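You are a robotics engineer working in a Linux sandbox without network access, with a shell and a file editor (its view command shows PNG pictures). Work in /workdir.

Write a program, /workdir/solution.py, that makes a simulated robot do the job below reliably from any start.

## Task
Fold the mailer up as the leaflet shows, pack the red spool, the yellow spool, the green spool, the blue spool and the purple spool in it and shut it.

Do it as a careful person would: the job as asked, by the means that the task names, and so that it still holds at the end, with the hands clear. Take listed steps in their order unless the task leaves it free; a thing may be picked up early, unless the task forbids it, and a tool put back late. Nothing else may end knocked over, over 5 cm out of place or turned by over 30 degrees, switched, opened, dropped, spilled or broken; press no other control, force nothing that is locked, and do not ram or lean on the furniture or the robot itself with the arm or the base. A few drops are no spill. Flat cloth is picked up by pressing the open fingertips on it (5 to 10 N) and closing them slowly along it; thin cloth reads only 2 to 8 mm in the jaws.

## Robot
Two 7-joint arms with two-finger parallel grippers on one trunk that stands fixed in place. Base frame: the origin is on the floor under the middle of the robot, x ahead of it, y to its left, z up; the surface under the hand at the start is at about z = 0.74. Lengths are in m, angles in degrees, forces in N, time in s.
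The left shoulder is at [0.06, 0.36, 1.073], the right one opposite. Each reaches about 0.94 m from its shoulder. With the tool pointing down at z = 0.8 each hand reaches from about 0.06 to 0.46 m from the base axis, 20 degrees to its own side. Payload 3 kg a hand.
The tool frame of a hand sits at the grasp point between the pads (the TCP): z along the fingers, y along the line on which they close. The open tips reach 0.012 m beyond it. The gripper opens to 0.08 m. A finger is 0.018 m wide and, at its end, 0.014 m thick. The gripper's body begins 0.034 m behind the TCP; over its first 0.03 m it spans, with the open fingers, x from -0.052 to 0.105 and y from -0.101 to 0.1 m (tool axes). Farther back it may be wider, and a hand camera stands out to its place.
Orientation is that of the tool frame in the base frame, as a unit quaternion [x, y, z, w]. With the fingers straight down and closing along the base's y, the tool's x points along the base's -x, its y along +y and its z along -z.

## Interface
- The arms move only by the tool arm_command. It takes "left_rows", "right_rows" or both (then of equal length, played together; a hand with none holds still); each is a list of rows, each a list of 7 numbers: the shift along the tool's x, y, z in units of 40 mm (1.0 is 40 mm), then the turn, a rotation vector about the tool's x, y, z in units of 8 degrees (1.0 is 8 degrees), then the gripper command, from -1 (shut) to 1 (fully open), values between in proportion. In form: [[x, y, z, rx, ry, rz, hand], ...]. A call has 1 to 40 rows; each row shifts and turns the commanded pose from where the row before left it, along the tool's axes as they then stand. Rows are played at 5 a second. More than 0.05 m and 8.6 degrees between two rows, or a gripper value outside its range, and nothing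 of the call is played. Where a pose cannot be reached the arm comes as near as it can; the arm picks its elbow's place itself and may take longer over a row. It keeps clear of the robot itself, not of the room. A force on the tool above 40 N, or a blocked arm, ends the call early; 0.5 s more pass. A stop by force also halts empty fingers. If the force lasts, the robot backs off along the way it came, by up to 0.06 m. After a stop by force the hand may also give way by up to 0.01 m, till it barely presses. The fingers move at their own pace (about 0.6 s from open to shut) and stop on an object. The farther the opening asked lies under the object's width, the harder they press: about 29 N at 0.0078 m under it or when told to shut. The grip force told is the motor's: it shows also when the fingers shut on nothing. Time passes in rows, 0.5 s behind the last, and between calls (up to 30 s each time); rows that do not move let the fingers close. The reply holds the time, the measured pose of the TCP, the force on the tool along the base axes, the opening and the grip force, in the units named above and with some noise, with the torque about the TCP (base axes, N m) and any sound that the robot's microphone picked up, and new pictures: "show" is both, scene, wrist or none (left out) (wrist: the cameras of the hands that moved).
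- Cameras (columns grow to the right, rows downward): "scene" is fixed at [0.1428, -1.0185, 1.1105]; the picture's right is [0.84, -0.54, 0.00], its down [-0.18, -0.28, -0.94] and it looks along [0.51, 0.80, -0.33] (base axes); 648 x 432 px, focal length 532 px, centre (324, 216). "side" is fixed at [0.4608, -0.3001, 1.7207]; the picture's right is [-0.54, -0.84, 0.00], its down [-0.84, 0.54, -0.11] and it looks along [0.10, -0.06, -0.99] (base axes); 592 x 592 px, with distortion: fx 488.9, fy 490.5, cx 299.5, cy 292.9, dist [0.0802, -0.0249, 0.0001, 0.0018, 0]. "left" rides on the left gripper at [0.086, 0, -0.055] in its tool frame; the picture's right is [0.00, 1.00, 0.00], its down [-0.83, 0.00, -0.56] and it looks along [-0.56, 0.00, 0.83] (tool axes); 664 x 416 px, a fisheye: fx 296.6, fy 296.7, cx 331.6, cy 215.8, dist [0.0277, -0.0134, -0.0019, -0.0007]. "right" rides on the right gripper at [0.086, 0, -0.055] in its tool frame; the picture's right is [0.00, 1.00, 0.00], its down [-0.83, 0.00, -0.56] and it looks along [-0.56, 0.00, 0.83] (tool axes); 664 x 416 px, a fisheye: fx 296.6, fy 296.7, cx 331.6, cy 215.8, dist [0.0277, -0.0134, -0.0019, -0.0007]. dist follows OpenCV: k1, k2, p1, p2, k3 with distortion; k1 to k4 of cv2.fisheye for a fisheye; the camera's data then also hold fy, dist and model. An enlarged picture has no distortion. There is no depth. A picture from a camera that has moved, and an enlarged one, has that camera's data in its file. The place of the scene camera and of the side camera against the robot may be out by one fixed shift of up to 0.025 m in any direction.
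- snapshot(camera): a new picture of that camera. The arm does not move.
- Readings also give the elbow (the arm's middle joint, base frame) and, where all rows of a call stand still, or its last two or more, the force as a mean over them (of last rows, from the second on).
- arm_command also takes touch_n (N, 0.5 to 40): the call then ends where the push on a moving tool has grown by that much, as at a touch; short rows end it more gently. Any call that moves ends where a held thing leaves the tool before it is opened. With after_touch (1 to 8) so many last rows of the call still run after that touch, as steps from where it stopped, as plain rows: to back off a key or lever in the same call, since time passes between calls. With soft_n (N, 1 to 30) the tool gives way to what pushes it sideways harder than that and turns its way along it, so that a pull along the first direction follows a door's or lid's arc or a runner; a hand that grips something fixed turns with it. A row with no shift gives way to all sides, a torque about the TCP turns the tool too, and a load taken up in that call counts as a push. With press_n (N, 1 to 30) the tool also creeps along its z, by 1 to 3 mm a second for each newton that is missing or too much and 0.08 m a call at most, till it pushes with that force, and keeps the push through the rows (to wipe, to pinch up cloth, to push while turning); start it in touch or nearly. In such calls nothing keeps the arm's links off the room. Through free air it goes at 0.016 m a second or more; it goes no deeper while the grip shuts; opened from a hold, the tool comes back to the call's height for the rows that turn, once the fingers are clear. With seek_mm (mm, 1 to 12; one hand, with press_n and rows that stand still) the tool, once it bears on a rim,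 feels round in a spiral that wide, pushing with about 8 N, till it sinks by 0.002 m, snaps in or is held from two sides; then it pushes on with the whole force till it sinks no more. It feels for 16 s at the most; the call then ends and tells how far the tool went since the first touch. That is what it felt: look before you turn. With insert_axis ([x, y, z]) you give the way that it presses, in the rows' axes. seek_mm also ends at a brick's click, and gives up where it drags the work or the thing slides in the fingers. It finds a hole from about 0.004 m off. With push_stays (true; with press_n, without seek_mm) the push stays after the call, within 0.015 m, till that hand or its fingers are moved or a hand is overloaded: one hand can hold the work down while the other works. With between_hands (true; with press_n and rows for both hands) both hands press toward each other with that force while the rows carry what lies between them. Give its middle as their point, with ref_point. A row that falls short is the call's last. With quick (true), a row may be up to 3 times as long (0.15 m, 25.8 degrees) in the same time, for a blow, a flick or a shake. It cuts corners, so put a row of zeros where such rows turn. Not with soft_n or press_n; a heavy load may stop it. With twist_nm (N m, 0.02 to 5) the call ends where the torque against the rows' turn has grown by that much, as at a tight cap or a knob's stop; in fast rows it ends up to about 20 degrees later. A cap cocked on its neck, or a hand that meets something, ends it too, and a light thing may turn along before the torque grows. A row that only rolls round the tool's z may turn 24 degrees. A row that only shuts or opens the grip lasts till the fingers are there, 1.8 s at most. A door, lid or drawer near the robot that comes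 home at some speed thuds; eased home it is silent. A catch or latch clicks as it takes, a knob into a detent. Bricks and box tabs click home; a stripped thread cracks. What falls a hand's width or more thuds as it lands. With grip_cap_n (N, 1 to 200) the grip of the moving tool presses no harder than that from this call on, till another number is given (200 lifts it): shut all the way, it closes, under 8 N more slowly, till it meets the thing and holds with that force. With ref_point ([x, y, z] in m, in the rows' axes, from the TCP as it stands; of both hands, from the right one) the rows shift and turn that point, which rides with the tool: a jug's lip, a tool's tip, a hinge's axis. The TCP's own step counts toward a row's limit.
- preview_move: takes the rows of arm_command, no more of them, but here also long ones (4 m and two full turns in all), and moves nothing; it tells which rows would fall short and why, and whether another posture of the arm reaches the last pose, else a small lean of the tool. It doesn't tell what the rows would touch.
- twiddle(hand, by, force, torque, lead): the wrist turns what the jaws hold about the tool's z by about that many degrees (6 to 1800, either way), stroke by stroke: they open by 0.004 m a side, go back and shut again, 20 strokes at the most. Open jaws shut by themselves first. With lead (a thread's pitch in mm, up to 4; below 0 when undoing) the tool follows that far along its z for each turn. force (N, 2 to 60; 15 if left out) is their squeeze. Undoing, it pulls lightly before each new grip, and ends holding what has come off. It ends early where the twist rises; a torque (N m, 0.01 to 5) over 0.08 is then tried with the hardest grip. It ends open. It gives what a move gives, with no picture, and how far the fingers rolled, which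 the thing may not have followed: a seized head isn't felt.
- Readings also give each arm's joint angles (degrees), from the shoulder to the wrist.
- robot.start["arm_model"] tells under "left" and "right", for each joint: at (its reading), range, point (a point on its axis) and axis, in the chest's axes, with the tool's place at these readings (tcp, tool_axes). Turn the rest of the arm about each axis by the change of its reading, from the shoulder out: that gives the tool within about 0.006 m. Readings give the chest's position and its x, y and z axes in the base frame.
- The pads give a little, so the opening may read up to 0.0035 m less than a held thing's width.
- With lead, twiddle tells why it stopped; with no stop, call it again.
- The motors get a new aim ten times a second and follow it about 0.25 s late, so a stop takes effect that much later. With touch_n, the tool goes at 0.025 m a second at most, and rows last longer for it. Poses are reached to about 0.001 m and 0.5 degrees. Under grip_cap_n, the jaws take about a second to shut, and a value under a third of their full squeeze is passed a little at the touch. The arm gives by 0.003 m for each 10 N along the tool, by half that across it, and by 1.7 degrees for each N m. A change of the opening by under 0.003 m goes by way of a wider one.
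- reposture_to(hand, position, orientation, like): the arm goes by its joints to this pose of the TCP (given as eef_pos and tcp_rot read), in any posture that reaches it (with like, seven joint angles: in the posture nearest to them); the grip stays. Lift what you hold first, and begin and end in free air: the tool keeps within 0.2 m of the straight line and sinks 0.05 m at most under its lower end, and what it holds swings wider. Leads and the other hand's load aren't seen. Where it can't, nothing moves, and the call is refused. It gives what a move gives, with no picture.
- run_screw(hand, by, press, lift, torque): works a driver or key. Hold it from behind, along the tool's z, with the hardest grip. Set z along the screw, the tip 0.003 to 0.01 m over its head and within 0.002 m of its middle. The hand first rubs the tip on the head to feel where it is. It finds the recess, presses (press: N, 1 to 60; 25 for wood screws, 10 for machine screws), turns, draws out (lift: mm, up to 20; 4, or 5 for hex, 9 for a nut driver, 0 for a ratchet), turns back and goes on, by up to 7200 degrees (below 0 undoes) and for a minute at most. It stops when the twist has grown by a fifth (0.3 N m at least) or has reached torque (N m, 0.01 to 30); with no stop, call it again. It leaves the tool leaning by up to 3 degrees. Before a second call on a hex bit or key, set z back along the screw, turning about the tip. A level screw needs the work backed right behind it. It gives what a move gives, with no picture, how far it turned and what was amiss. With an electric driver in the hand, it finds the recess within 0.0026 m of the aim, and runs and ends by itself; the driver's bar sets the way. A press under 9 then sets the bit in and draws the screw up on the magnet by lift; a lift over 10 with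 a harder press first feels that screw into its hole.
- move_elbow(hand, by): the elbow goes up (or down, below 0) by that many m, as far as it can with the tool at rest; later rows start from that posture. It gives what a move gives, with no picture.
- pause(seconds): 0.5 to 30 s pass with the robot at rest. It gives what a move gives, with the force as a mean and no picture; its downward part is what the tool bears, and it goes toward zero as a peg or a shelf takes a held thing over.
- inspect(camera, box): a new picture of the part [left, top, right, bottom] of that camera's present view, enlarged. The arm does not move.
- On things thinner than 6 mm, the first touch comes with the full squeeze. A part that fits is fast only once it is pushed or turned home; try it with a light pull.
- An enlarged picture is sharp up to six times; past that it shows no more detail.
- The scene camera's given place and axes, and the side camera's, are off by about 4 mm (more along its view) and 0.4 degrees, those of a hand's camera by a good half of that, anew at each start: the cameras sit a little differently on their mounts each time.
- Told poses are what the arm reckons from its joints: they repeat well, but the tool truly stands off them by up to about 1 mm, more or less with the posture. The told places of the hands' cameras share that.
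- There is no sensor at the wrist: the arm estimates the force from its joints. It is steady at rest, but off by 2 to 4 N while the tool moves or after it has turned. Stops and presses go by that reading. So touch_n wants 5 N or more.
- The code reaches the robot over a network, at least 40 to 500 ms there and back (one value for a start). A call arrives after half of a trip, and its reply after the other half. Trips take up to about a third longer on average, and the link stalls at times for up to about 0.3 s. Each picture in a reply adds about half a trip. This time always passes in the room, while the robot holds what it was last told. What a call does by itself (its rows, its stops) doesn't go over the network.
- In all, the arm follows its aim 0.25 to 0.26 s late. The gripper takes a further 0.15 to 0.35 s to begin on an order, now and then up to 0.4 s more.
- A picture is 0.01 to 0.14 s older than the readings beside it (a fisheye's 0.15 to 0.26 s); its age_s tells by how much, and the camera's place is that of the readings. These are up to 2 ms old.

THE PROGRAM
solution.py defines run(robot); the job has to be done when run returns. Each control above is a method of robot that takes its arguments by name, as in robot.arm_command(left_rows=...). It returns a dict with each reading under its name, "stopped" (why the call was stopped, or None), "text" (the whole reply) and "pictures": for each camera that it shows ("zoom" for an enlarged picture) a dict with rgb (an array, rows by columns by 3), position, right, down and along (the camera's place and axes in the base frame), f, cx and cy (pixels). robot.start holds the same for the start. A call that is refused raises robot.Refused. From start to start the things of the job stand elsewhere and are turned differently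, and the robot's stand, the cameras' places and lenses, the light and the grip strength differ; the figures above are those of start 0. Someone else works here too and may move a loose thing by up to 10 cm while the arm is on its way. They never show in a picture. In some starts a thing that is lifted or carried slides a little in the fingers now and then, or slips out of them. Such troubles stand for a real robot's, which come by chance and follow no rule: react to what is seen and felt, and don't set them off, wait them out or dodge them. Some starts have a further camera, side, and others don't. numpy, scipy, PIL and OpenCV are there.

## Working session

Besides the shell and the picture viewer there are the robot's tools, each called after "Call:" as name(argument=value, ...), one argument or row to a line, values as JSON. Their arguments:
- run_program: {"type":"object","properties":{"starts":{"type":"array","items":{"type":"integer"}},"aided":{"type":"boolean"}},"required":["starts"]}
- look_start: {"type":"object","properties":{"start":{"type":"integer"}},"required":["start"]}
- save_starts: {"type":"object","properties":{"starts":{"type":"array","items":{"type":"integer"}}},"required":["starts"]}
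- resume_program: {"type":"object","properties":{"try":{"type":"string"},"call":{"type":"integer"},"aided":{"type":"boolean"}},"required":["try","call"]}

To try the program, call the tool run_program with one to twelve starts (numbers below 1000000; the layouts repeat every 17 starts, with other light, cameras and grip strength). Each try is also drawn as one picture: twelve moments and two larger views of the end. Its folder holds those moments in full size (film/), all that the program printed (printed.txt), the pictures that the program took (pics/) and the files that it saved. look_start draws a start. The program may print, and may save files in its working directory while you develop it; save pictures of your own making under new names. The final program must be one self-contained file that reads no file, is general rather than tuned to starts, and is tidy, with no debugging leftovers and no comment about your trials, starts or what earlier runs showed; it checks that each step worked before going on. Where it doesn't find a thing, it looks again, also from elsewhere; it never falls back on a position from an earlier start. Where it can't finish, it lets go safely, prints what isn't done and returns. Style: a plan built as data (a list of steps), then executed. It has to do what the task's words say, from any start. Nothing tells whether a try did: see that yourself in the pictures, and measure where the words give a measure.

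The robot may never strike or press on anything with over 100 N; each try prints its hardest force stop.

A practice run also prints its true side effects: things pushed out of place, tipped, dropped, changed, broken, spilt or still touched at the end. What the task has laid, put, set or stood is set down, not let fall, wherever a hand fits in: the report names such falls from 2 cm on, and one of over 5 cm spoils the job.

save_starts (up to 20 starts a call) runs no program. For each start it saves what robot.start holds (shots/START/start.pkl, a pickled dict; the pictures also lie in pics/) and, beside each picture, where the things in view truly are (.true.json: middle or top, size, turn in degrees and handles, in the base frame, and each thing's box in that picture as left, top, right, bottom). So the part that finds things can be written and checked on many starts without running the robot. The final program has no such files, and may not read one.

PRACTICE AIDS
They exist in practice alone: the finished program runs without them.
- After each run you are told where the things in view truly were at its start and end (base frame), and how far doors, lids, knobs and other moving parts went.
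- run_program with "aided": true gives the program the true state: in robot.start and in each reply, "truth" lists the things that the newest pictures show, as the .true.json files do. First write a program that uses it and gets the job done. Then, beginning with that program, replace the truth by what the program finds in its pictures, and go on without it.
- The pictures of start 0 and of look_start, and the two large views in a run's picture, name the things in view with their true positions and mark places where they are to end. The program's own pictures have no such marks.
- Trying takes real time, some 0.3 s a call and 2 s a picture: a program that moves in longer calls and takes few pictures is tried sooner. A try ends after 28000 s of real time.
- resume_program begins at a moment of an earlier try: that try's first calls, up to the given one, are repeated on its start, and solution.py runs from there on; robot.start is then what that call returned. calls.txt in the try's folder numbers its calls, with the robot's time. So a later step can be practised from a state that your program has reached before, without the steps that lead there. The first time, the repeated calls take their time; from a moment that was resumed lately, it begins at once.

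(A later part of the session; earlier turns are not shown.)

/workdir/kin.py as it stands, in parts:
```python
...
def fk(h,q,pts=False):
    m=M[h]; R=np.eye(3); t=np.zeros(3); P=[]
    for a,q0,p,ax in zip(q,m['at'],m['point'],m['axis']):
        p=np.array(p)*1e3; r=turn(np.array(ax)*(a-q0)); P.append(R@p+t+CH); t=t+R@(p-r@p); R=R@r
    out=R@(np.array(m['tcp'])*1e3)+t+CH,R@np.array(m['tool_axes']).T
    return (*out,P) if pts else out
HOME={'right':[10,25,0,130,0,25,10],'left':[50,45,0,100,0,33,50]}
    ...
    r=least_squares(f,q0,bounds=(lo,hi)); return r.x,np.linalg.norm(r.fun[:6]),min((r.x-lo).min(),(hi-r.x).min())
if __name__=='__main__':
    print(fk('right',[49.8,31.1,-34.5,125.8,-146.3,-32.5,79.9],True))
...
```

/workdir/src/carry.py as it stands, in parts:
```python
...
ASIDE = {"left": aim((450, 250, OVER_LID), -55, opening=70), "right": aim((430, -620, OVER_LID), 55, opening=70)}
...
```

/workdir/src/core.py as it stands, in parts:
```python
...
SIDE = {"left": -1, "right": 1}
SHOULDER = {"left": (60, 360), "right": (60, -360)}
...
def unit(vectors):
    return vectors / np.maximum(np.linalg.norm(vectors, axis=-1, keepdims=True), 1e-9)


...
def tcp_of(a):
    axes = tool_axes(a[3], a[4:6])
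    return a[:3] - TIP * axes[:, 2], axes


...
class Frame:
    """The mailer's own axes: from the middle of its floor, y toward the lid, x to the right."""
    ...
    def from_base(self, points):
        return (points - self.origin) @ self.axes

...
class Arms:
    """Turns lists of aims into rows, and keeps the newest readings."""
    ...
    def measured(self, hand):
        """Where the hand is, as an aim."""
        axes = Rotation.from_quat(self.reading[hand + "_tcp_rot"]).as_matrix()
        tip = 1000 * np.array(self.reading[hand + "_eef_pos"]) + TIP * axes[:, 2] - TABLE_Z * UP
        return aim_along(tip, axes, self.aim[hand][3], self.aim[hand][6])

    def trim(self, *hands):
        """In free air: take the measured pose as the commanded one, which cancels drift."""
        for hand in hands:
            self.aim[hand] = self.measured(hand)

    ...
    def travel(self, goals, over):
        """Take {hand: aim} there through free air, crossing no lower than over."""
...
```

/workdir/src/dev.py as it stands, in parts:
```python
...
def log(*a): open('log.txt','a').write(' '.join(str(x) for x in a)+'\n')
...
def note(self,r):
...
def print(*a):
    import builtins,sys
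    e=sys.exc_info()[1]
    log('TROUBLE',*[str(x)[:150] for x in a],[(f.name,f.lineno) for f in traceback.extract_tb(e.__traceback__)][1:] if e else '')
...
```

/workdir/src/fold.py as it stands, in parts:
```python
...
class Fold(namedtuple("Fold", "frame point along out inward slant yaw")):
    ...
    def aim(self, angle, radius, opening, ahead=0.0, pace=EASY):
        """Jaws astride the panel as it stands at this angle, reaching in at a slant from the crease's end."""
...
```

Call:
run_program(
  starts=[20,26,31,17,19,21],
  aided=true,
)

```text
start 20: the program ran to its end; ended at 204 s after 102 calls; force stops 0; side effects: none; picture: runs/041_start20/film.png
truly, at the start (base frame, m): mailer middle [0.465, -0.346, 0.741], turned -106.0 degrees; red spool middle [0.54, -0.533, 0.751], turned -97.0 degrees; mailer inside top [0.467, -0.346, 0.743], turned -106.0 degrees; yellow spool middle [0.314, -0.585, 0.751], turned -159.0 degrees; green spool middle [0.464, -0.546, 0.751], turned -172.0 degrees; blue spool middle [0.618, -0.138, 0.751], turned 69.0 degrees; purple spool middle [0.477, -0.128, 0.751], turned -146.0 degrees; mailer right side middle [0.433, -0.456, 0.741], turned to 0.0 degrees (shut 90.0, open 0.0); mailer right back ear middle [0.519, -0.48, 0.741], turned to 0.0 degrees (shut 90.0, open 0.0); mailer right front ear middle [0.345, -0.43, 0.741], turned to -0.0 degrees (shut 90.0, open 0.0); mailer left front ear middle [0.409, -0.211, 0.741], turned to -0.0 degrees (shut 90.0, open 0.0); mailer left side middle [0.497, -0.236, 0.741], turned to 0.0 degrees (shut 90.0, open 0.0); mailer right lid wing middle [0.605, -0.494, 0.741], turned to 0.0 degrees (shut 90.0, open 0.0); mailer back wall middle [0.551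, -0.371, 0.741], turned to -0.0 degrees (shut 90.0, open 0.0); mailer front wall middle [0.379, -0.321, 0.741], turned to -0.0 degrees (shut 90.0, open 0.0); mailer wall top middle [0.355, -0.314, 0.741], turned to -0.0 degrees (shut 90.0, open 0.0)
truly, at the end (base frame, m): mailer middle [0.474, -0.226, 0.742], turned -89.0 degrees; red spool middle [0.539, -0.553, 0.751], turned -97.0 degrees; mailer inside top [0.476, -0.226, 0.743], turned -89.0 degrees; yellow spool middle [0.314, -0.585, 0.751], turned -159.0 degrees; green spool middle [0.464, -0.546, 0.751], turned -172.0 degrees; blue spool middle [0.616, -0.003, 0.751], turned 69.0 degrees; purple spool middle [0.496, -0.009, 0.751], turned -146.0 degrees; mailer left front ear middle [0.393, -0.15, 0.771], turned to 54.6 degrees (shut 90.0, open 0.0); mailer right side middle [0.476, -0.322, 0.764], turned to 79.0 degrees (shut 90.0, open 0.0); mailer right back ear middle [0.565, -0.32, 0.763], turned to -0.5 degrees (shut 90.0, open 0.0); mailer right front ear middle [0.384, -0.324, 0.764], turned to -0.5 degrees (shut 90.0, open 0.0); mailer left side middle [0.472, -0.127, 0.763], turned to 69.7 degrees (shut 90.0, open 0.0); mailer front wall middle [0.385, -0.228, 0.742], turned to 0.1 degrees (shut 90.0, open 0.0); mailer wall top middle [0.359, -0.228, 0.742], turned to -0.0 degrees (shut 90.0, open 0.0); mailer inner wall middle [0.334, -0.229, 0.742], turned to -0.0 degrees (shut 90.0, open 0.0); mailer left back ear middle [0.534, -0.149, 0.771], turned to 93.8 degrees (shut 90.0, open 0.0)
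truly, parts that move: mailer right side turns from 90 (shut) to 0 (open) degrees: 0 at the start, -0.1 to 137.8 on the way, 79 at the end; mailer right back ear turns from 90 (shut) to 0 (open) degrees: 0 at the start, -7 to 0.1 on the way, -0.5 at the end; mailer right front ear turns from 90 (shut) to 0 (open) degrees: -0 at the start, -7 to 0.1 on the way, -0.5 at the end; mailer left front ear turns from 90 (shut) to 0 (open) degrees: -0 at the start, -5.7 to 102.2 on the way, 54.6 at the end; mailer left side turns from 90 (shut) to 0 (open) degrees: 0 at the start, -0.2 to 137.2 on the way, 69.7 at the end; mailer right lid wing turns from 90 (shut) to 0 (open) degrees: 0 at the start, 0 to 0 on the way, 0 at the end; mailer back wall turns from 90 (shut) to 0 (open) degrees: -0 at the start, -0.2 to 0.1 on the way, 0.1 at the end; mailer front wall turns from 90 (shut) to 0 (open) degrees: -0 at the start, -0 to 0.1 on the way, 0.1 at the end

start 26: the program ran to its end; ended at 226 s after 117 calls; force stops 2, the hardest at 40 N; side effects: none; picture: runs/041_start26/film.png
truly, at the start (base frame, m): mailer middle [0.538, -0.371, 0.741], turned -69.0 degrees; red spool middle [0.544, -0.568, 0.751], turned -3.0 degrees; mailer inside top [0.539, -0.371, 0.743], turned -69.0 degrees; yellow spool middle [0.657, -0.544, 0.751], turned -110.0 degrees; green spool middle [0.42, -0.554, 0.751], turned 93.0 degrees; blue spool middle [0.515, -0.116, 0.751], turned 23.0 degrees; purple spool middle [0.619, -0.074, 0.751], turned -94.0 degrees; mailer inner wall middle [0.406, -0.421, 0.741], turned to 0.0 degrees (shut 90.0, open 0.0); mailer wall top middle [0.43, -0.412, 0.741], turned to -0.0 degrees (shut 90.0, open 0.0); mailer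 front wall middle [0.454, -0.403, 0.741], turned to -0.0 degrees (shut 90.0, open 0.0); mailer right front ear middle [0.492, -0.51, 0.741], turned to -0.0 degrees (shut 90.0, open 0.0); mailer right side middle [0.578, -0.478, 0.741], turned to 0.0 degrees (shut 90.0, open 0.0); mailer left front ear middle [0.412, -0.297, 0.741], turned to -0.0 degrees (shut 90.0, open 0.0); mailer left side middle [0.497, -0.264, 0.741], turned to 0.0 degrees (shut 90.0, open 0.0); mailer back wall middle [0.621, -0.34, 0.741], turned to -0.0 degrees (shut 90.0, open 0.0); mailer right back ear middle [0.661, -0.447, 0.741], turned to 0.0 degrees (shut 90.0, open 0.0)
truly, at the end (base frame, m): mailer middle [0.547, -0.206, 0.741], turned -95.0 degrees; red spool middle [0.544, -0.568, 0.751], turned -3.0 degrees; mailer inside top [0.548, -0.206, 0.743], turned -95.0 degrees; yellow spool middle [0.657, -0.544, 0.751], turned -110.0 degrees; green spool middle [0.42, -0.554, 0.751], turned 93.0 degrees; blue spool middle [0.516, 0.02, 0.751], turned 23.0 degrees; purple spool middle [0.6, 0.015, 0.751], turned -94.0 degrees; mailer left front ear middle [0.474, -0.123, 0.77], turned to 55.6 degrees (shut 90.0, open 0.0); mailer right side middle [0.538, -0.301, 0.764], turned to 78.4 degrees (shut 90.0, open 0.0); mailer right front ear middle [0.447, -0.294, 0.763], turned to -0.8 degrees (shut 90.0, open 0.0); mailer right back ear middle [0.627, -0.309, 0.763], turned to -0.8 degrees (shut 90.0, open 0.0); mailer wall top middle [0.432, -0.196, 0.742], turned to -0.0 degrees (shut 90.0, open 0.0); mailer front wall middle [0.458, -0.198, 0.742], turned to 0.0 degrees (shut 90.0, open 0.0); mailer left side middle [0.555, -0.107, 0.763], turned to 71.9 degrees (shut 90.0,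 open 0.0); mailer inner wall middle [0.406, -0.194, 0.742], turned to -0.0 degrees (shut 90.0, open 0.0); mailer left back ear middle [0.614, -0.137, 0.771], turned to 94.9 degrees (shut 90.0, open 0.0)
truly, parts that move: mailer inner wall turns from 90 (shut) to 0 (open) degrees: 0 at the start, 0 to 0 on the way, -0 at the end; mailer wall top turns from 90 (shut) to 0 (open) degrees: -0 at the start, -0 to -0 on the way, -0 at the end; mailer front wall turns from 90 (shut) to 0 (open) degrees: -0 at the start, -0 to -0 on the way, 0 at the end; mailer right front ear turns from 90 (shut) to 0 (open) degrees: -0 at the start, -5 to 0.1 on the way, -0.8 at the end; mailer right side turns from 90 (shut) to 0 (open) degrees: 0 at the start, -0.1 to 136.9 on the way, 78.4 at the end; mailer left front ear turns from 90 (shut) to 0 (open) degrees: -0 at the start, -8.3 to 104.5 on the way, 55.6 at the end; mailer left side turns from 90 (shut) to 0 (open) degrees: 0 at the start, -0.1 to 138.4 on the way, 71.9 at the end; mailer back wall turns from 90 (shut) to 0 (open) degrees: -0 at the start, -0.4 to 0.1 on the way, 0.1 at the end

start 31: the program ran to its end; ended at 214 s after 103 calls; force stops 2, the hardest at 40 N; side effects: none; picture: runs/041_start31/film.png
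truly, at the start (base frame, m): mailer middle [0.518, -0.468, 0.741], turned -58.0 degrees; red spool middle [0.35, -0.667, 0.751], turned 98.0 degrees; mailer inside top [0.519, -0.467, 0.743], turned -58.0 degrees; yellow spool middle [0.599, -0.631, 0.751], turned -66.0 degrees; green spool middle [0.665, -0.657, 0.751], turned -23.0 degrees; blue spool middle [0.525, -0.258, 0.751], turned 160.0 degrees; purple spool middle [0.599, -0.19, 0.751], turned 155.0 degrees; folded blue t-shirt middle [0.736, -0.034, 0.77], turned -89.0 degrees; folded yellow t-shirt middle [0.741, -0.028, 0.75], turned -91.0 degrees; mailer wall top middle [0.42, -0.529, 0.741], turned to -0.0 degrees (shut 90.0, open 0.0); mailer inner wall middle [0.399, -0.543, 0.741], turned to 0.0 degrees (shut 90.0, open 0.0); mailer front wall middle [0.442, -0.515, 0.741], turned to -0.0 degrees (shut 90.0, open 0.0); mailer left front ear middle [0.379, -0.42, 0.741], turned to -0.0 degrees (shut 90.0, open 0.0); mailer right front ear middle [0.501, -0.613, 0.741], turned to -0.0 degrees (shut 90.0, open 0.0); mailer left side middle [0.457, -0.371, 0.741], turned to 0.0 degrees (shut 90.0, open 0.0); mailer right side middle [0.578, -0.564, 0.741], turned to 0.0 degrees (shut 90.0, open 0.0)
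truly, at the end (base frame, m): mailer middle [0.515, -0.261, 0.742], turned -92.0 degrees; red spool middle [0.35, -0.667, 0.751], turned 98.0 degrees; mailer inside top [0.516, -0.261, 0.743], turned -92.0 degrees; yellow spool middle [0.599, -0.631, 0.751], turned -66.0 degrees; green spool middle [0.665, -0.657, 0.751], turned -23.0 degrees; blue spool middle [0.525, -0.027, 0.751], turned 162.0 degrees; purple spool middle [0.6, -0.04, 0.751], turned 154.0 degrees; mailer left back ear middle [0.579, -0.191, 0.77], turned to 92.2 degrees (shut 90.0, open 0.0); mailer right side middle [0.512, -0.357, 0.764], turned to 78.9 degrees (shut 90.0, open 0.0); mailer left side middle [0.517, -0.164, 0.763], turned to 75.7 degrees (shut 90.0, open 0.0); mailer back wall middle [0.604, -0.264, 0.742], turned to 0.0 degrees (shut 90.0, open 0.0); mailer right back ear middle [0.601, -0.36, 0.763], turned to -0.7 degrees (shut 90.0, open 0.0); mailer right front ear middle [0.42, -0.355, 0.764], turned to -0.7 degrees (shut 90.0, open 0.0); mailer left lid wing middle [0.694, -0.162, 0.742], turned to 0.1 degrees (shut 90.0, open 0.0); mailer lid middle [0.688, -0.266, 0.742], turned to -0.0 degrees (shut 90.0, open 0.0); mailer left front ear middle [0.434, -0.182, 0.768], turned to 46.7 degrees (shut 90.0, open 0.0)
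truly, parts that move: mailer wall top turns from 90 (shut) to 0 (open) degrees: -0 at the start, -0 to -0 on the way, -0 at the end; mailer inner wall turns from 90 (shut) to 0 (open) degrees: 0 at the start, 0 to 0 on the way, -0 at the end; mailer front wall turns from 90 (shut) to 0 (open) degrees: -0 at the start, -0 to -0 on the way, 0 at the end; mailer left front ear turns from 90 (shut) to 0 (open) degrees: -0 at the start, -5.1 to 92 on the way, 46.7 at the end; mailer right front ear turns from 90 (shut) to 0 (open) degrees: -0 at the start, -5.4 to -0 on the way, -0.7 at the end; mailer left side turns from 90 (shut) to 0 (open) degrees: 0 at the start, -0.1 to 136.9 on the way, 75.7 at the end; mailer right side turns from 90 (shut) to 0 (open) degrees: 0 at the start, -0.1 to 137 on the way, 78.9 at the end; mailer back wall turns from 90 (shut) to 0 (open) degrees: -0 at the start, -0.1 to 0.1 on the way, 0 at the end

start 17: the program ran to its end; ended at 242 s after 120 calls; force stops 1, the hardest at 40 N; side effects: none; picture: runs/041_start17/film.png
truly, at the start (base frame, m): mailer middle [0.587, -0.308, 0.742], turned 90.0 degrees; red spool middle [0.438, -0.545, 0.751], turned -1.0 degrees; mailer inside top [0.585, -0.308, 0.743], turned 90.0 degrees; yellow spool middle [0.402, -0.618, 0.751], turned 131.0 degrees; green spool middle [0.74, -0.508, 0.751], turned 144.0 degrees; blue spool middle [0.769, -0.17, 0.751], turned -123.0 degrees; purple spool middle [0.532, -0.1, 0.751], turned 152.0 degrees; mailer left lid wing middle [0.411, -0.413, 0.741], turned to 0.0 degrees (shut 90.0, open 0.0); folded blue t-shirt middle [0.786, 0.066, 0.77], turned -89.0 degrees; mailer left back ear middle [0.499, -0.423,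 0.742], turned to 0.0 degrees (shut 90.0, open 0.0); folded yellow t-shirt middle [0.791, 0.072, 0.75], turned -91.0 degrees; mailer right side middle [0.586, -0.194, 0.742], turned to -0.0 degrees (shut 90.0, open 0.0); mailer lid flap middle [0.334, -0.31, 0.741], turned to -0.0 degrees (shut 90.0, open 0.0); mailer right front ear middle [0.678, -0.194, 0.742], turned to -0.0 degrees (shut 90.0, open 0.0); mailer lid middle [0.414, -0.309, 0.741], turned to 0.0 degrees (shut 90.0, open 0.0); mailer right back ear middle [0.498, -0.195, 0.742], turned to 0.0 degrees (shut 90.0, open 0.0)
truly, at the end (base frame, m): mailer middle [0.512, -0.204, 0.742], turned -87.0 degrees; red spool middle [0.438, -0.545, 0.751], turned -1.0 degrees; mailer inside top [0.514, -0.204, 0.743], turned -87.0 degrees; yellow spool middle [0.402, -0.618, 0.751], turned 131.0 degrees; green spool middle [0.74, -0.508, 0.751], turned 144.0 degrees; blue spool middle [0.66, 0.052, 0.751], turned -123.0 degrees; purple spool middle [0.556, 0.085, 0.751], turned 152.0 degrees; mailer right back ear middle [0.579, -0.274, 0.77], turned to 88.4 degrees (shut 90.0, open 0.0); mailer right side middle [0.516, -0.301, 0.763], turned to 75.1 degrees (shut 90.0, open 0.0); mailer inner wall middle [0.372, -0.21, 0.75], turned to 0.7 degrees (shut 90.0, open 0.0); mailer right front ear middle [0.438, -0.281, 0.77], turned to 60.7 degrees (shut 90.0, open 0.0); mailer back wall middle [0.601, -0.2, 0.742], turned to -0.1 degrees (shut 90.0, open 0.0); mailer wall top middle [0.397, -0.209, 0.747], turned to 0.5 degrees (shut 90.0, open 0.0); mailer front wall middle [0.423, -0.208, 0.744], turned to 6.3 degrees (shut 90.0, open 0.0); mailer left front ear middle [0.434, -0.137, 0.769], turned to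 65.3 degrees (shut 90.0, open 0.0); mailer left back ear middle [0.572, -0.13, 0.769], turned to 88.8 degrees (shut 90.0, open 0.0)
truly, parts that move: mailer left lid wing turns from 90 (shut) to 0 (open) degrees: 0 at the start, 0 to 0 on the way, 0 at the end; mailer left back ear turns from 90 (shut) to 0 (open) degrees: 0 at the start, -5.5 to 159 on the way, 88.8 at the end; mailer right side turns from 90 (shut) to 0 (open) degrees: -0 at the start, -0.1 to 138.4 on the way, 75.1 at the end; mailer lid flap turns from 90 (shut) to 0 (open) degrees: -0 at the start, -0 to -0 on the way, -0 at the end; mailer right front ear turns from 90 (shut) to 0 (open) degrees: -0 at the start, -8.3 to 124.5 on the way, 60.7 at the end; mailer lid turns from 90 (shut) to 0 (open) degrees: 0 at the start, 0 to 0.3 on the way, -0 at the end; mailer right back ear turns from 90 (shut) to 0 (open) degrees: 0 at the start, -8.3 to 158.1 on the way, 88.4 at the end; mailer right lid wing turns from 90 (shut) to 0 (open) degrees: 0 at the start, 0 to 0.1 on the way, 0.1 at the end

start 19: the program ran to its end; ended at 124 s after 68 calls; force stops 0; side effects: none; picture: runs/041_start19/film.png
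truly, at the start (base frame, m): mailer middle [0.544, -0.447, 0.741], turned -123.0 degrees; red spool middle [0.377, -0.587, 0.751], turned -136.0 degrees; mailer inside top [0.546, -0.448, 0.743], turned -123.0 degrees; yellow spool middle [0.449, -0.624, 0.751], turned 61.0 degrees; green spool middle [0.522, -0.638, 0.751], turned -19.0 degrees; blue spool middle [0.675, -0.292, 0.751], turned 77.0 degrees; purple spool middle [0.587, -0.195, 0.751], turned 102.0 degrees; mailer right front ear middle [0.405, -0.492, 0.741], turned to -0.0 degrees (shut 90.0, open 0.0); mailer wall top middle [0.448, -0.384, 0.741], turned to -0.0 degrees (shut 90.0, open 0.0); mailer front wall middle [0.47, -0.398, 0.741], turned to -0.0 degrees (shut 90.0, open 0.0); mailer inner wall middle [0.427, -0.37, 0.741], turned to 0.0 degrees (shut 90.0, open 0.0); mailer right side middle [0.482, -0.543, 0.741], turned to 0.0 degrees (shut 90.0, open 0.0); mailer left front ear middle [0.53, -0.301, 0.741], turned to -0.0 degrees (shut 90.0, open 0.0); mailer right back ear middle [0.556, -0.591, 0.741], turned to 0.0 degrees (shut 90.0, open 0.0); mailer back wall middle [0.619, -0.496, 0.741], turned to -0.0 degrees (shut 90.0, open 0.0); mailer left side middle [0.607, -0.351, 0.741], turned to 0.0 degrees (shut 90.0, open 0.0)
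truly, at the end (base frame, m): mailer middle [0.494, -0.22, 0.742], turned -90.0 degrees; red spool middle [0.377, -0.587, 0.751], turned -136.0 degrees; mailer inside top [0.496, -0.22, 0.743], turned -90.0 degrees; yellow spool middle [0.449, -0.624, 0.751], turned 61.0 degrees; green spool middle [0.522, -0.638, 0.751], turned -19.0 degrees; blue spool middle [0.51, 0.001, 0.751], turned 78.0 degrees; purple spool middle [0.589, -0.013, 0.751], turned 102.0 degrees; mailer right front ear middle [0.403, -0.335, 0.742], turned to 0.1 degrees (shut 90.0, open 0.0); mailer inner wall middle [0.354, -0.221, 0.742], turned to 0.0 degrees (shut 90.0, open 0.0); mailer wall top middle [0.379, -0.221, 0.742], turned to -0.0 degrees (shut 90.0, open 0.0); mailer front wall middle [0.405, -0.221, 0.742], turned to 0.1 degrees (shut 90.0, open 0.0); mailer right side middle [0.494, -0.335, 0.742], turned to -0.1 degrees (shut 90.0, open 0.0); mailer left front ear middle [0.402, -0.107, 0.742], turned to 0.1 degrees (shut 90.0, open 0.0); mailer right back ear middle [0.583, -0.334, 0.742], turned to 0.3 degrees (shut 90.0, open 0.0); mailer back wall middle [0.583, -0.22, 0.742], turned to -0.2 degrees (shut 90.0, open 0.0); mailer left side middle [0.494, -0.106, 0.742], turned to -0.1 degrees (shut 90.0, open 0.0)
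truly, parts that move: mailer right front ear turns from 90 (shut) to 0 (open) degrees: -0 at the start, -0 to 0.1 on the way, 0.1 at the end; mailer wall top turns from 90 (shut) to 0 (open) degrees: -0 at the start, -0 to -0 on the way, -0 at the end; mailer front wall turns from 90 (shut) to 0 (open) degrees: -0 at the start, -0 to 0.1 on the way, 0.1 at the end; mailer inner wall turns from 90 (shut) to 0 (open) degrees: 0 at the start, 0 to 0 on the way, 0 at the end; mailer right side turns from 90 (shut) to 0 (open) degrees: 0 at the start, -0.1 to 0.3 on the way, -0.1 at the end; mailer left front ear turns from 90 (shut) to 0 (open) degrees: -0 at the start, -0 to 0.1 on the way, 0.1 at the end; mailer right back ear turns from 90 (shut) to 0 (open) degrees: 0 at the start, 0 to 0.3 on the way, 0.3 at the end; mailer back wall turns from 90 (shut) to 0 (open) degrees: -0 at the start, -0.2 to -0 on the way, -0.2 at the end

start 21: the program ran to its end; ended at 182 s after 95 calls; force stops 0; side effects: none; picture: runs/041_start21/film.png
truly, at the start (base frame, m): mailer middle [0.587, -0.38, 0.741], turned -87.0 degrees; red spool middle [0.352, -0.516, 0.751], turned -60.0 degrees; mailer inside top [0.589, -0.38, 0.743], turned -87.0 degrees; yellow spool middle [0.621, -0.616, 0.751], turned -124.0 degrees; green spool middle [0.451, -0.551, 0.751], turned 124.0 degrees; blue spool middle [0.522, -0.064, 0.751], turned 173.0 degrees; purple spool middle [0.444, -0.237, 0.751], turned -148.0 degrees; mailer right front ear middle [0.502, -0.499, 0.741], turned to -0.0 degrees (shut 90.0, open 0.0); mailer inner wall middle [0.447, -0.388, 0.741], turned to 0.0 degrees (shut 90.0, open 0.0); mailer wall top middle [0.472, -0.387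, 0.741], turned to -0.0 degrees (shut 90.0, open 0.0); mailer front wall middle [0.498, -0.385, 0.741], turned to -0.0 degrees (shut 90.0, open 0.0); mailer right side middle [0.594, -0.494, 0.741], turned to 0.0 degrees (shut 90.0, open 0.0); mailer left front ear middle [0.489, -0.271, 0.741], turned to -0.0 degrees (shut 90.0, open 0.0); mailer left side middle [0.58, -0.266, 0.741], turned to 0.0 degrees (shut 90.0, open 0.0); folded blue t-shirt middle [0.736, 0.066, 0.77], turned -89.0 degrees; mailer left back ear middle [0.669, -0.261, 0.741], turned to 0.0 degrees (shut 90.0, open 0.0)
truly, at the end (base frame, m): mailer middle [0.503, -0.202, 0.742], turned -86.0 degrees; red spool middle [0.352, -0.516, 0.751], turned -60.0 degrees; mailer inside top [0.504, -0.202, 0.743], turned -86.0 degrees; yellow spool middle [0.621, -0.616, 0.751], turned -124.0 degrees; green spool middle [0.451, -0.551, 0.751], turned 124.0 degrees; blue spool middle [0.524, 0.013, 0.751], turned 172.0 degrees; purple spool middle [0.445, 0.009, 0.751], turned -148.0 degrees; mailer left front ear middle [0.423, -0.137, 0.769], turned to 65.8 degrees (shut 90.0, open 0.0); mailer right back ear middle [0.571, -0.27, 0.769], turned to 88.6 degrees (shut 90.0, open 0.0); mailer right front ear middle [0.433, -0.278, 0.77], turned to 65.9 degrees (shut 90.0, open 0.0); mailer inner wall middle [0.362, -0.211, 0.742], turned to -0.4 degrees (shut 90.0, open 0.0); mailer wall top middle [0.388, -0.21, 0.742], turned to 0.6 degrees (shut 90.0, open 0.0); mailer right side middle [0.509, -0.299, 0.764], turned to 75.9 degrees (shut 90.0, open 0.0); mailer front wall middle [0.414, -0.208, 0.742], turned to -0.5 degrees (shut 90.0, open 0.0); mailer left back ear middle [0.562, -0.127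, 0.768], turned to 88.2 degrees (shut 90.0, open 0.0); mailer back wall middle [0.592, -0.196, 0.742], turned to 0.1 degrees (shut 90.0, open 0.0)
truly, parts that move: mailer right front ear turns from 90 (shut) to 0 (open) degrees: -0 at the start, -7.8 to 125.4 on the way, 65.9 at the end; mailer inner wall turns from 90 (shut) to 0 (open) degrees: 0 at the start, -0.4 to 13.9 on the way, -0.4 at the end; mailer wall top turns from 90 (shut) to 0 (open) degrees: -0 at the start, -0 to 15 on the way, 0.6 at the end; mailer front wall turns from 90 (shut) to 0 (open) degrees: -0 at the start, -0.5 to 14.1 on the way, -0.5 at the end; mailer right side turns from 90 (shut) to 0 (open) degrees: 0 at the start, 0 to 138.2 on the way, 75.9 at the end; mailer left front ear turns from 90 (shut) to 0 (open) degrees: -0 at the start, -5.7 to 126.9 on the way, 65.8 at the end; mailer left side turns from 90 (shut) to 0 (open) degrees: 0 at the start, 0 to 137.2 on the way, 79.6 at the end; mailer left back ear turns from 90 (shut) to 0 (open) degrees: 0 at the start, -5.7 to 158.5 on the way, 88.2 at the end
```

```bash
cd /workdir; cat > tr <<'E'
#!/bin/bash
# troubles of a run: ./tr 041 [lines before]
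for d in /workdir/runs/${1}*; do echo "== $(basename $d)"; sed 's/  */ /g; s/\[ /[/g; s/\. / /g; s/\.\]/]/g; s/(the readings are.*\[(/[(/; s/out of reach, approached as far as the arm can//' $d/log.txt | grep -v '^ STOP' | grep -B${2:-1} -E 'TROUBLE|Traceback' | grep -v '^--' | cut -c1-230 | head -${3:-12}; done
E
chmod +x tr; ./tr 041 2 7
```

```text
== 041_start17
 .57 114s 495,-201,4 t0 | [-46 -1 4] F[-2 -2 13] o0 j0 | [152 -0 6] F[1 -1 -1] o0 j-45
 .58 115s 495,-201,4 t0 | [-46 -1 5] F[3 0 -2] o0 j0 | [150 1 0] F[-0 -0 1] o14 j-47
TROUBLE Couldn't fold the right side up: stopped in row 4 (right hand): the force on the tool passed its limit at 40 N [('fold_side', 559), ('go', 170), ('move', 165)]
 TEXT left hand : row 20 (row 20: the arm would meet the other arm; short by 0.005 m and 0.0 degrees)
 .115 234s 498,-202,4 fw22 wt14 iw13 lfe65 rs75 rfe66 t0 | [-14 -155 53] F[-0 -8 -0] o0 j1 | [50 36 3] F[1 -1 21] o0 j-62
TROUBLE Couldn't lift the front wall: a pose is out of reach [('lift_front', 625), ('go', 170), ('move', 165)]
 TEXT left hand : row 4 (row 4: the arm would meet the other arm; short by 0.01 m and 0.0 degrees)
== 041_start19
 .17 30s 544,-447,-33 t0 | [-533 -458 214] F[1 1 2] o70 j-0 | [66 -36 75] F[1 1 2] o64 j1
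 spools r green[2.6 0.2]
TROUBLE Couldn't bring the blank between the hands: the blue spool isn't to be seen [('bring_blank', 988), ('park', 879), ('pick', 840), ('require', 1028)]
 .28 44s 544,-447,-33 t0 | [-534 -458 215] F[-0 -0 2] o70 j0 | [66 -44 75] F[1 3 4] o64 j-3
 spools r green[3.2 0.2]
TROUBLE Couldn't bring the blank between the hands: the blue spool isn't to be seen [('bring_blank', 988), ('park', 879), ('pick', 840), ('require', 1028)]
 TEXT right hand : row 1 (row 1: joint 5, 6 at its end (1 is at the shoulder); short by 0.008 m and 0.0 degrees)
== 041_start20
 TEXT left hand : row 13 (row 13: the arm would meet the other arm; short by 0.011 m and 4.0 degrees)
 .71 140s 457,-222,4 ls82 lfe93 rs79 t0 | [-51 -82 13] F[-1 -2 -2] o0 j-40 | [61 0 5] F[2 -5 25] o0 j24
TROUBLE Couldn't fold the left ears in: a pose is out of reach [('fold_ears', 595), ('go', 170), ('move', 165)]
 TEXT left hand : row 13 (row 13: the arm would meet the other arm; short by 0.008 m and 3.0 degrees)
 .86 170s 473,-227,2 ls74 lfe97 rs79 t0 | [-52 -79 12] F[-1 -1 -2] o0 j-16 | [59 1 4] F[-3 -3 26] o0 j15
TROUBLE Couldn't fold the left ears in: a pose is out of reach [('fold_ears', 595), ('go', 170), ('move', 165)]
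 TEXT left hand : row 13 (row 13: the arm would meet the other arm; short by 0.004 m and 1.0 degrees)
== 041_start21
 TEXT left hand : row 17 (row 17: the arm would meet the other arm; short by 0.003 m and 0.0 degrees)
 .88 169s 500,-202,4 fw14 wt15 iw14 lfe66 rs76 rfe66 t0 | [-16 -161 44] F[-4 -11 5] o0 j-0 | [50 36 3] F[-1 1 18] o0 j-59
TROUBLE Couldn't lift the front wall: a pose is out of reach [('lift_front', 625), ('go', 170), ('move', 165)]
 TEXT left hand : row 4 (row 4: the arm would meet the other arm; short by 0.006 m and 0.0 degrees)
 .89 171s 503,-202,4 lfe66 rs76 rfe66 t0 | [-15 -160 49] F[-0 -2 4] o0 j-0 | [51 30 6] F[-1 -1 -1] o0 j-64
TROUBLE Couldn't lift the front wall: a pose is out of reach [('let_go', 1139), ('move', 165)]
 TEXT left hand : row 7 (row 7: the arm would meet the other arm; short by 0.004 m and 0.0 degrees)
== 041_start26
 .41 68s 496,-200,4 t0 | [-46 1 5] F[-3 -10 16] o0 j-9 | [152 -1 6] F[-1 0 -1] o0 j7
 .42 70s 496,-200,4 t0 | [-46 1 5] F[-2 -4 2] o0 j-9 | [150 1 0] F[-1 -0 -2] o14 j7
TROUBLE Couldn't fold the right side up: stopped in row 4 (right hand): the force on the tool passed its limit at 40 N [('fold_side', 559), ('go', 170), ('move', 165)]
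 .52 85s 497,-201,4 t0 | [-46 -1 5] F[-2 -7 17] o0 j-18 | [152 -0 6] F[-1 -1 0] o0 j3
 .53 86s 497,-201,4 t0 | [-46 -1 5] F[-2 -4 0] o0 j-18 | [146 1 0] F[-1 -0 -0] o0 j2
TROUBLE Couldn't fold the right side up: stopped in row 5 (right hand): the force on the tool passed its limit at 40 N [('fold_side', 559), ('go', 170), ('move', 165)]
 TEXT left hand : row 13 (row 13: the arm would meet the other arm; short by 0.009 m and 3.0 degrees)
== 041_start31
 .43 86s 495,-250,0 t0 | [-46 1 14] F[2 -3 -6] o0 j-18 | [152 2 65] F[2 4 -4] o0 j4
 .44 87s 496,-250,0 t0 | [-47 -1 5] F[2 -1 -6] o0 j-18 | [152 1 65] F[1 4 -4] o0 j4
TROUBLE Couldn't fold the right side up: stopped in row 4 (left hand): the force on the tool passed its limit at 40 N [('fold_side', 554), ('hold', 543), ('go', 170), ('move', 165)]
 .54 103s 497,-251,0 t0 | [-46 0 5] F[-2 -4 7] o0 j-22 | [152 0 7] F[3 3 -2] o0 j3
 .55 104s 497,-251,0 t0 | [-46 0 5] F[-1 -2 -6] o0 j-22 | [149 -0 0] F[3 3 -4] o14 j3
TROUBLE Couldn't fold the right side up: stopped in row 4 (right hand): the force on the tool passed its limit at 40 N [('fold_side', 559), ('go', 170), ('move', 165)]
 TEXT left hand : row 13 (row 13: the arm would meet the other arm; short by 0.009 m and 3.0 degrees)
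```

```bash
cd /workdir && cat > t3.py <<'E'
from kin import *
print(M['right']['range'])
def ik5(h,p,R,j5,q0=None):
    lo,hi=np.array(M[h]['range']).T; q0=np.array(HOME[h],float); q0[4]=j5
    def f(q):
        pp,RR=fk(h,q); return np.r_[pp-p,5*Rotation.from_matrix(R.T@RR).as_rotvec(degrees=True),5*(q[4]-j5),.002*(q-q0)]
    return least_squares(f,q0,bounds=(lo,hi)).x
def rep(fr,h,pt,yaw,lean,j5):
    q=ik5(h,*tcp_of(fr.aim(pt,yaw,lean)),j5); P=fk(h,q,True)[2]; print(h,q,*[fr.from_base(P[i]).round() for i in (3,4,6)])
if __name__=='__main__':
  fr=Frame(457,-222,4); rep(fr,'left',(-91,-2,34),-90,(0,0),-12); rep(fr,'right',(47,1,5),90,(12,0),19)
  rep(fr,'left',(-51,-82,13),-40,(-7,-8),-40); rep(fr,'right',(61,1,5),90,(12,0),24)
  fr=Frame(500,-202,4); rep(fr,'left',(-16,-161,44),-90,(0,0),0); rep(fr,'right',(50,36,3),90,(0,0),-59)
  fr=Frame(455,-221,4); rep(fr,'left',(-47,0,5),-90,(-12,0),-9); rep(fr,'right',(74,0,26),90,(0,0),-11)
E
python3 t3.py; for s in 17 21 26; do ./lg 041_start$s | sed -n '/left ears/,/lift the front/p' | grep -E '^ \.' | head -9 | sed 's/F\[[^]]*\]//g' | cut -c1-120 | sed -n '4p;8p'; done; ./lg 041_start19 | grep -vE '^ \.' | cut -c1-200 | head -30
```

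```text
[[-164.0, 164.0], [-99.0, 99.0], [-164.0, 164.0], [6.0, 174.0], [-164.0, 164.0], [-33.0, 179.0], [-209.0, 119.0]]
left [ 41.  39.  11. 109. -12.  34. -27.] [-412. -182.  528.] [-170.  -41.  253.] [-91.  -2. 146.]
right [ -15.   24.   25.  151.   19.    6. -105.] [ 142. -207.  590.] [ 70. -84. 224.] [ 70.   1. 115.]
left [ 42.  41.  15. 114. -40.  20.  54.] [-401. -188.  521.] [-165. -105.  218.] [-65. -98. 123.]
right [ -14.   24.   23.  151.   24.    7. -111.] [ 141. -208.  592.] [ 76. -81. 226.] [ 84.   1. 115.]
left [ 63.  37.  -0. 110.  -0.  33. -23.] [-356. -302.  538.] [ -97. -195.  263.] [ -16. -161.  156.]
right [-35.  40.  41. 131. -59.  30. -40.] [ 244. -221.  535.] [117. -21. 222.] [ 50.  36. 115.]
left [ 38.  46.  15. 107.  -9.  19. -30.] [-403. -158.  496.] [-167.  -44.  203.] [-70.   0. 115.]
right [  1.  18.   6. 153. -11.  10. -77.] [ 112. -230.  610.] [ 94. -86. 245.] [ 74.   0. 138.]
 .87 177s 496,-202,4 ls73 lbe159 rs80 t0 | [-70 36 15]  o0 j-1 | [59 0 5]  o0 j-40
 .91 188s 496,-201,4 ls82 lfe127 rs79 t0 | [-54 -59 12]  o0 j9 | [60 0 4]  o0 j-40
 .60 115s 498,-201,4 ls70 lbe158 rs79 t0 | [-71 35 15]  o0 j-4 | [59 0 5]  o0 j-28
 .64 126s 498,-201,4 ls82 lfe127 rs79 t0 | [-56 -60 13]  o0 j9 | [59 1 5]  o0 j-28
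 .82 150s 499,-202,3 ls72 lbe159 rs79 t0 | [-71 36 16]  o0 j-32 | [59 2 4]  o0 j24
 .86 161s 499,-202,4 ls83 lfe94 rs79 t0 | [-52 -80 13]  o0 j-47 | [59 1 4]  o0 j24
## find the things 0 0
 mounts [1.4 -1 3.7 -0.1 0.2 -0.3] [-1.3 1.1 -0.1 -0.1 0.1 -0.1] err [1.6 -0.3 -0 ]
## bring the blank between the hands 6 5
 spools l purple[0.5 1.9]
 spools l purple[1.1 1 ]
 spools r blue[-196.8 -190 ]
 spools r green[2.6 0.2]
TROUBLE Couldn't bring the blank between the hands: the blue spool isn't to be seen [('bring_blank', 988), ('park', 879), ('pick', 840), ('require', 1028)]
 look24 l r 0.99 err [1.7 -0.2 -0 ] 546,-447,-33 
 spools r blue[-204.3 -185.7]
 spools r green[3.2 0.2]
TROUBLE Couldn't bring the blank between the hands: the blue spool isn't to be seen [('bring_blank', 988), ('park', 879), ('pick', 840), ('require', 1028)]
 look35 l r 0.99 err [1.5 -0 -0 ] 546,-447,-33 
 spools r blue[2.1 0.1]
 spools r blue[3 0.7] purple[3.5 -0.6]
 look45 l r 0.76 err [2.4 1.2 -0.1] 546,-446,-33 
 look49 l r 0.04 err [-32.7 78.3 13.6] 504,-332,-22 
 look52 l r 0.99 err [2.6 0.7 -0.3] 540,-409,-36 
 look56 l r 0.69 err [1.3 1.7 -0.2] 504,-316,-25 
 look59 l r 0.88 err [1 1.6 -0.1] 504,-316,-25 
 TEXT right hand out of reach, approached as far as the arm can: row 1 (row 1: joint 5, 6 at its end (1 is at the shoulder); short by 0.008 m and 0.0 degrees)
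TROUBLE Couldn't bring the blank between the hands: a pose is out of reach [('bring_blank', 1000), ('move', 165)]
TROUBLE Not done: bring the blank between the hands; calibrate the cameras; fold the right side up; fold the left side up; fold the left ears in; fold the right ears in 
## take the hands away 62 110
 TEXT right hand out of reach, approached as far as the arm can: row 11 (row 11: joint 5, 6 at its end (1 is at the shoulder); short by 0.006 m and 0.0 degrees)
TROUBLE Couldn't take the hands away: a pose is out of reach [('let_go', 1139), ('move', 165)]
 TEXT right hand out of reach, approached as far as the arm can: row 4 (row 4: joint 5, 6 at its end (1 is at the shoulder); short by 0.011 m and 0.0 degrees)
TROUBLE Couldn't take the hands away: a pose is out of reach [('let_go', 1139), ('move', 165)]
 TEXT right hand out of reach, approached as far as the arm can: row 4 (row 4: joint 5, 6 at its end (1 is at the shoulder); short by 0.011 m and 0.0 degrees)
TROUBLE Couldn't take the hands away: a pose is out of reach [('let_go', 1139), ('move', 165)]
```

```bash
cd /workdir && ./lg 041_start19 | sed -n '/look45/,/take the hands/p' | sed 's/F\[[^]]*\]//g' | cut -c1-110 | head -18; cat > t4.py <<'E'
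from t3 import *
fr=Frame(470,-210,4)
for z in (100,):
  for pt,lean in (((50,35,z),(0,0)),((60,0,z),(12,0)),((66,100,z),(12,0))):
    q=np.array(HOME['right'],float)
    for j5 in (20,0,-30,-50,-70,-85): rep(fr,'right',pt,90,lean,j5)
E
python3 t4.py
```

```text
 look45 l r 0.76 err [2.4 1.2 -0.1] 546,-446,-33 
 .46 74s 544,-447,-33 t0 | [-105 -142 8]  o0 j-20 | [104 -142 9]  o0 j-6
 .47 83s 537,-410,-36 t0 | [-107 -235 90]  o0 j-15 | [96 -187 90]  o0 j-131
 look49 l r 0.04 err [-32.7 78.3 13.6] 504,-332,-22 
 .50 85s 537,-410,-36 t0 | [-103 -144 90]  o0 j-18 | [105 -143 90]  o0 j-130
 look52 l r 0.99 err [2.6 0.7 -0.3] 540,-409,-36 
 .53 87s 537,-410,-36 t0 | [-104 -143 8]  o0 j-19 | [104 -143 9]  o0 j-108
 .54 95s 503,-318,-25 t0 | [-104 -144 90]  o0 j-16 | [104 -144 89]  o0 j-133
 look56 l r 0.69 err [1.3 1.7 -0.2] 504,-316,-25 
 .57 98s 503,-318,-25 t0 | [-153 -0 90]  o70 j-16 | [153 -0 90]  o70 j-164
 look59 l r 0.88 err [1 1.6 -0.1] 504,-316,-25 
 .60 100s 503,-318,-25 t0 | [-154 -1 8]  o70 j-17 | [154 1 9]  o70 j-148
 .61 110s 494,-220,0 t0 | [-152 1 31]  o70 j-13 | [152 1 30]  o70 j-152
 TEXT right hand out of reach, approached as far as the arm can: row 1 (row 1: joint 5, 6 at its end (1 is at 
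 .62 110s 494,-220,0 t0 | [-152 1 61]  o70 j-12 | [152 -0 51]  o70 j-163
TROUBLE Couldn't bring the blank between the hands: a pose is out of reach [('bring_blank', 1000), ('move', 16
TROUBLE Not done: bring the blank between the hands; calibrate the cameras; fold the right side up; fold the l
## take the hands away 62 110
[[-164.0, 164.0], [-99.0, 99.0], [-164.0, 164.0], [6.0, 174.0], [-164.0, 164.0], [-33.0, 179.0], [-209.0, 119.0]]
right [ 58.  13. -42. 145.  20.  27. -95.] [  47. -297.  626.] [ 42. -53. 319.] [ 50.  35. 212.]
right [ 13.  10.  -0. 145.  -0.  25. -81.] [ 100. -287.  631.] [ 64. -52. 319.] [ 50.  35. 212.]
right [-45.  17.  54. 144. -30.  29. -60.] [ 184. -277.  620.] [ 94. -41. 319.] [ 50.  35. 212.]
right [-61.  30.  68. 142. -50.  38. -46.] [ 256. -272.  591.] [111. -29. 319.] [ 50.  35. 212.]
right [-70.  52.  78. 139. -70.  55. -35.] [ 348. -270.  514.] [122. -16. 319.] [ 50.  35. 212.]
right [-74.  77.  85. 138. -85.  77. -31.] [ 407. -274.  395.] [126. -10. 319.] [ 50.  35. 212.]
right [ -30.    7.   40.  152.   20.   23. -103.] [ 133. -307.  639.] [ 87. -86. 318.] [ 83.   0. 210.]
right [-59.  13.  65. 153.   0.  21. -88.] [ 182. -305.  633.] [108. -88. 314.] [ 83.   0. 210.]
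right [-72.  25.  73. 151. -30.  25. -67.] [ 254. -305.  608.] [139. -81. 307.] [ 83.   0. 210.]
right [-78.  38.  76. 149. -50.  33. -53.] [ 316. -310.  571.] [157. -71. 303.] [ 83.   0. 210.]
right [-83.  59.  80. 146. -70.  50. -42.] [ 395. -324.  483.] [170. -58. 300.] [ 83.   0. 210.]
right [-86.  86.  84. 145. -85.  73. -37.] [ 437. -340.  350.] [175. -53. 300.] [ 83.   0. 210.]
right [   2.   17.    7.  133.   20.   31. -104.] [ 119. -247.  610.] [ 91.  14. 318.] [ 89. 100. 210.]
right [-29.  21.  35. 134.   0.  29. -89.] [ 177. -245.  604.] [112.  12. 314.] [ 89. 100. 210.]
right [-53.  33.  58. 132. -30.  33. -68.] [ 261. -247.  572.] [143.  18. 307.] [ 89. 100. 210.]
right [-63.  47.  68. 130. -50.  42. -56.] [ 325. -252.  526.] [160.  27. 304.] [ 89. 100. 210.]
right [-71.  68.  78. 128. -70.  59. -46.] [ 389. -262.  434.] [172.  37. 301.] [ 89. 100. 210.]
right [-74.  91.  86. 127. -85.  78. -42.] [ 412. -272.  323.] [176.  41. 301.] [ 89. 100. 210.]
```

```bash
cd /workdir && cat > t4.py <<'E'
from t3 import *
def sols(h,a,j5,n=12):
    lo,hi=np.array(M[h]['range']).T; p,R=tcp_of(a); out=[]; rng=np.random.default_rng(0)
    def f(q):
        pp,RR=fk(h,q); return np.r_[pp-p,5*Rotation.from_matrix(R.T@RR).as_rotvec(degrees=True),5*(q[4]-j5)]
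    for i in range(n):
        q0=np.array([0,30,0,140,j5,0,-85-j5*.9])+rng.normal(size=7)*[40,10,40,5,0,20,10]; r=least_squares(f,np.clip(q0,lo+1,hi-1),bounds=(lo,hi),max_nfev=60)
        if r.cost<.5 and r.x[1]>0 and all(abs(r.x-o).max()>5 for o in out): out.append(r.x)
    return out
def path(h,q0,q1):
    T=[]
    for q in np.linspace(q0,q1,21):
        p,R=fk(h,q); T.append(np.r_[p+12*R[:,2],np.degrees(np.arccos(-R[2,2]))])
    T=np.array(T); L=np.linspace(T[0],T[-1],21); return 'dev',np.linalg.norm((T-L)[:,:2],axis=1).max().round(),'minz',T[:,2].min().round(),'tilt',T[:,3].max().round()
if __name__=='__main__':
  for P,yaw in (((350,-370,90),60),((440,-455,90),65),((490,-370,60),90),((380,-580,75),60)):
    for j5 in (-110,-135,-160):
        for q in sols('right',aim(P,yaw),j5,6):
            q1=ik5('right',*tcp_of(aim((450,P[1],215),yaw)),-10); q2=ik5('right',*tcp_of(aim((*P[:2],P[2]+60),yaw)),-10)
            print(P,q,*path('right',q,q1),'|',*path('right',q,q2))
  print(q1,q2)
  fr=Frame(470,-210,4); a=fr.aim((60,0,90),90,(12,0)); print(*path('right',ik5('right',*tcp_of(a),20),ik5('right',*tcp_of(a),-65)))
  a=fr.aim((60,35,90),90); print(*path('right',ik5('right',*tcp_of(a),5),ik5('right',*tcp_of(a),-75)))
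E
python3 t4.py
```

```text
[[-164.0, 164.0], [-99.0, 99.0], [-164.0, 164.0], [6.0, 174.0], [-164.0, 164.0], [-33.0, 179.0], [-209.0, 119.0]]
(350, -370, 90) [  54.   22.  -67.  149. -135.  -30.   67.] dev 119.0 minz 87.0 tilt nan | dev 105.0 minz 85.0 tilt nan
(350, -370, 90) [  29.   14.  -37.  145. -160.  -25.   95.] dev 137.0 minz 90.0 tilt nan | dev 124.0 minz 90.0 tilt nan
(380, -580, 75) [ -16.   27.  -23.  125. -160.  -32.   65.] dev 154.0 minz 75.0 tilt nan | dev 132.0 minz 75.0 tilt nan
[ 11. -11. -41. 145. -10.  44. -82.] [  2.  -7. -39. 158. -10.  28. -87.]
dev 61.0 minz 39.0 tilt 20.0
dev 126.0 minz -26.0 tilt nan/workdir/t4.py:13: RuntimeWarning: invalid value encountered in arccos
  p,R=fk(h,q); T.append(np.r_[p+12*R[:,2],np.degrees(np.arccos(-R[2,2]))])
```

```bash
cd /workdir && cat > x2.py <<'E'
def run(robot):
    global VERBOSE; VERBOSE=False
    A=Arms(robot)
    def st(tag,h='right'):
        r=A.reading; e=1000*np.array(r[h+'_elbow']); t=A.measured(h); d=unit(t[:2]-SHOULDER[h]); v=e[:2]-SHOULDER[h]
        log(tag,round(r['t']),t[:3].round(),np.round(r[h+'_joint angles']),'spread',round(SIDE[h]*(v[0]*d[1]-v[1]*d[0])),'z',round(e[2]-740))
    def T(f,tag,h='right'):
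        try: f()
        except Exception as e: log('EXC',str(e)[:200])
        st(tag,h)
    T(lambda:A.travel({'right':aim((560,-450,250),70),'left':aim((560,150,250),-55)},200),'go')
    q=np.array(A.reading['right_joint angles'])
    T(lambda:A.note(robot.reposture_to(hand='right',position=A.reading['right_eef_pos'],orientation=A.reading['right_tcp_rot'],like=[float(v) for v in q+[-30,0,30,0,-10,0,0]])),'rep')
    T(lambda:A.note(robot.move_elbow(hand='right',by=-0.06)),'elb')
    A.trim('right')
    fr=Frame(470,-210,4)
    for a in (aim((350,-350,60),60),aim((290,-300,40),90),aim((600,-300,60),90),ASIDE['right'],fr.aim((60,0,40),90,(12,0)),fr.aim((60,35,40),90),fr.aim((0,290,40),170),aim((740,-500,40),0),aim((350,-650,40),0),fr.aim((56,230,60),90,(38,0)),fr.aim((150,0,40),90),fr.aim((60,0,40),90,(12,0))):
        T(lambda:A.travel({'right':a},0),'t')
    T(lambda:A.travel({'left':fr.aim((-150,0,60),-90)},0),'l','left')
E
./mk x2.py
```

```text
(no output)
```

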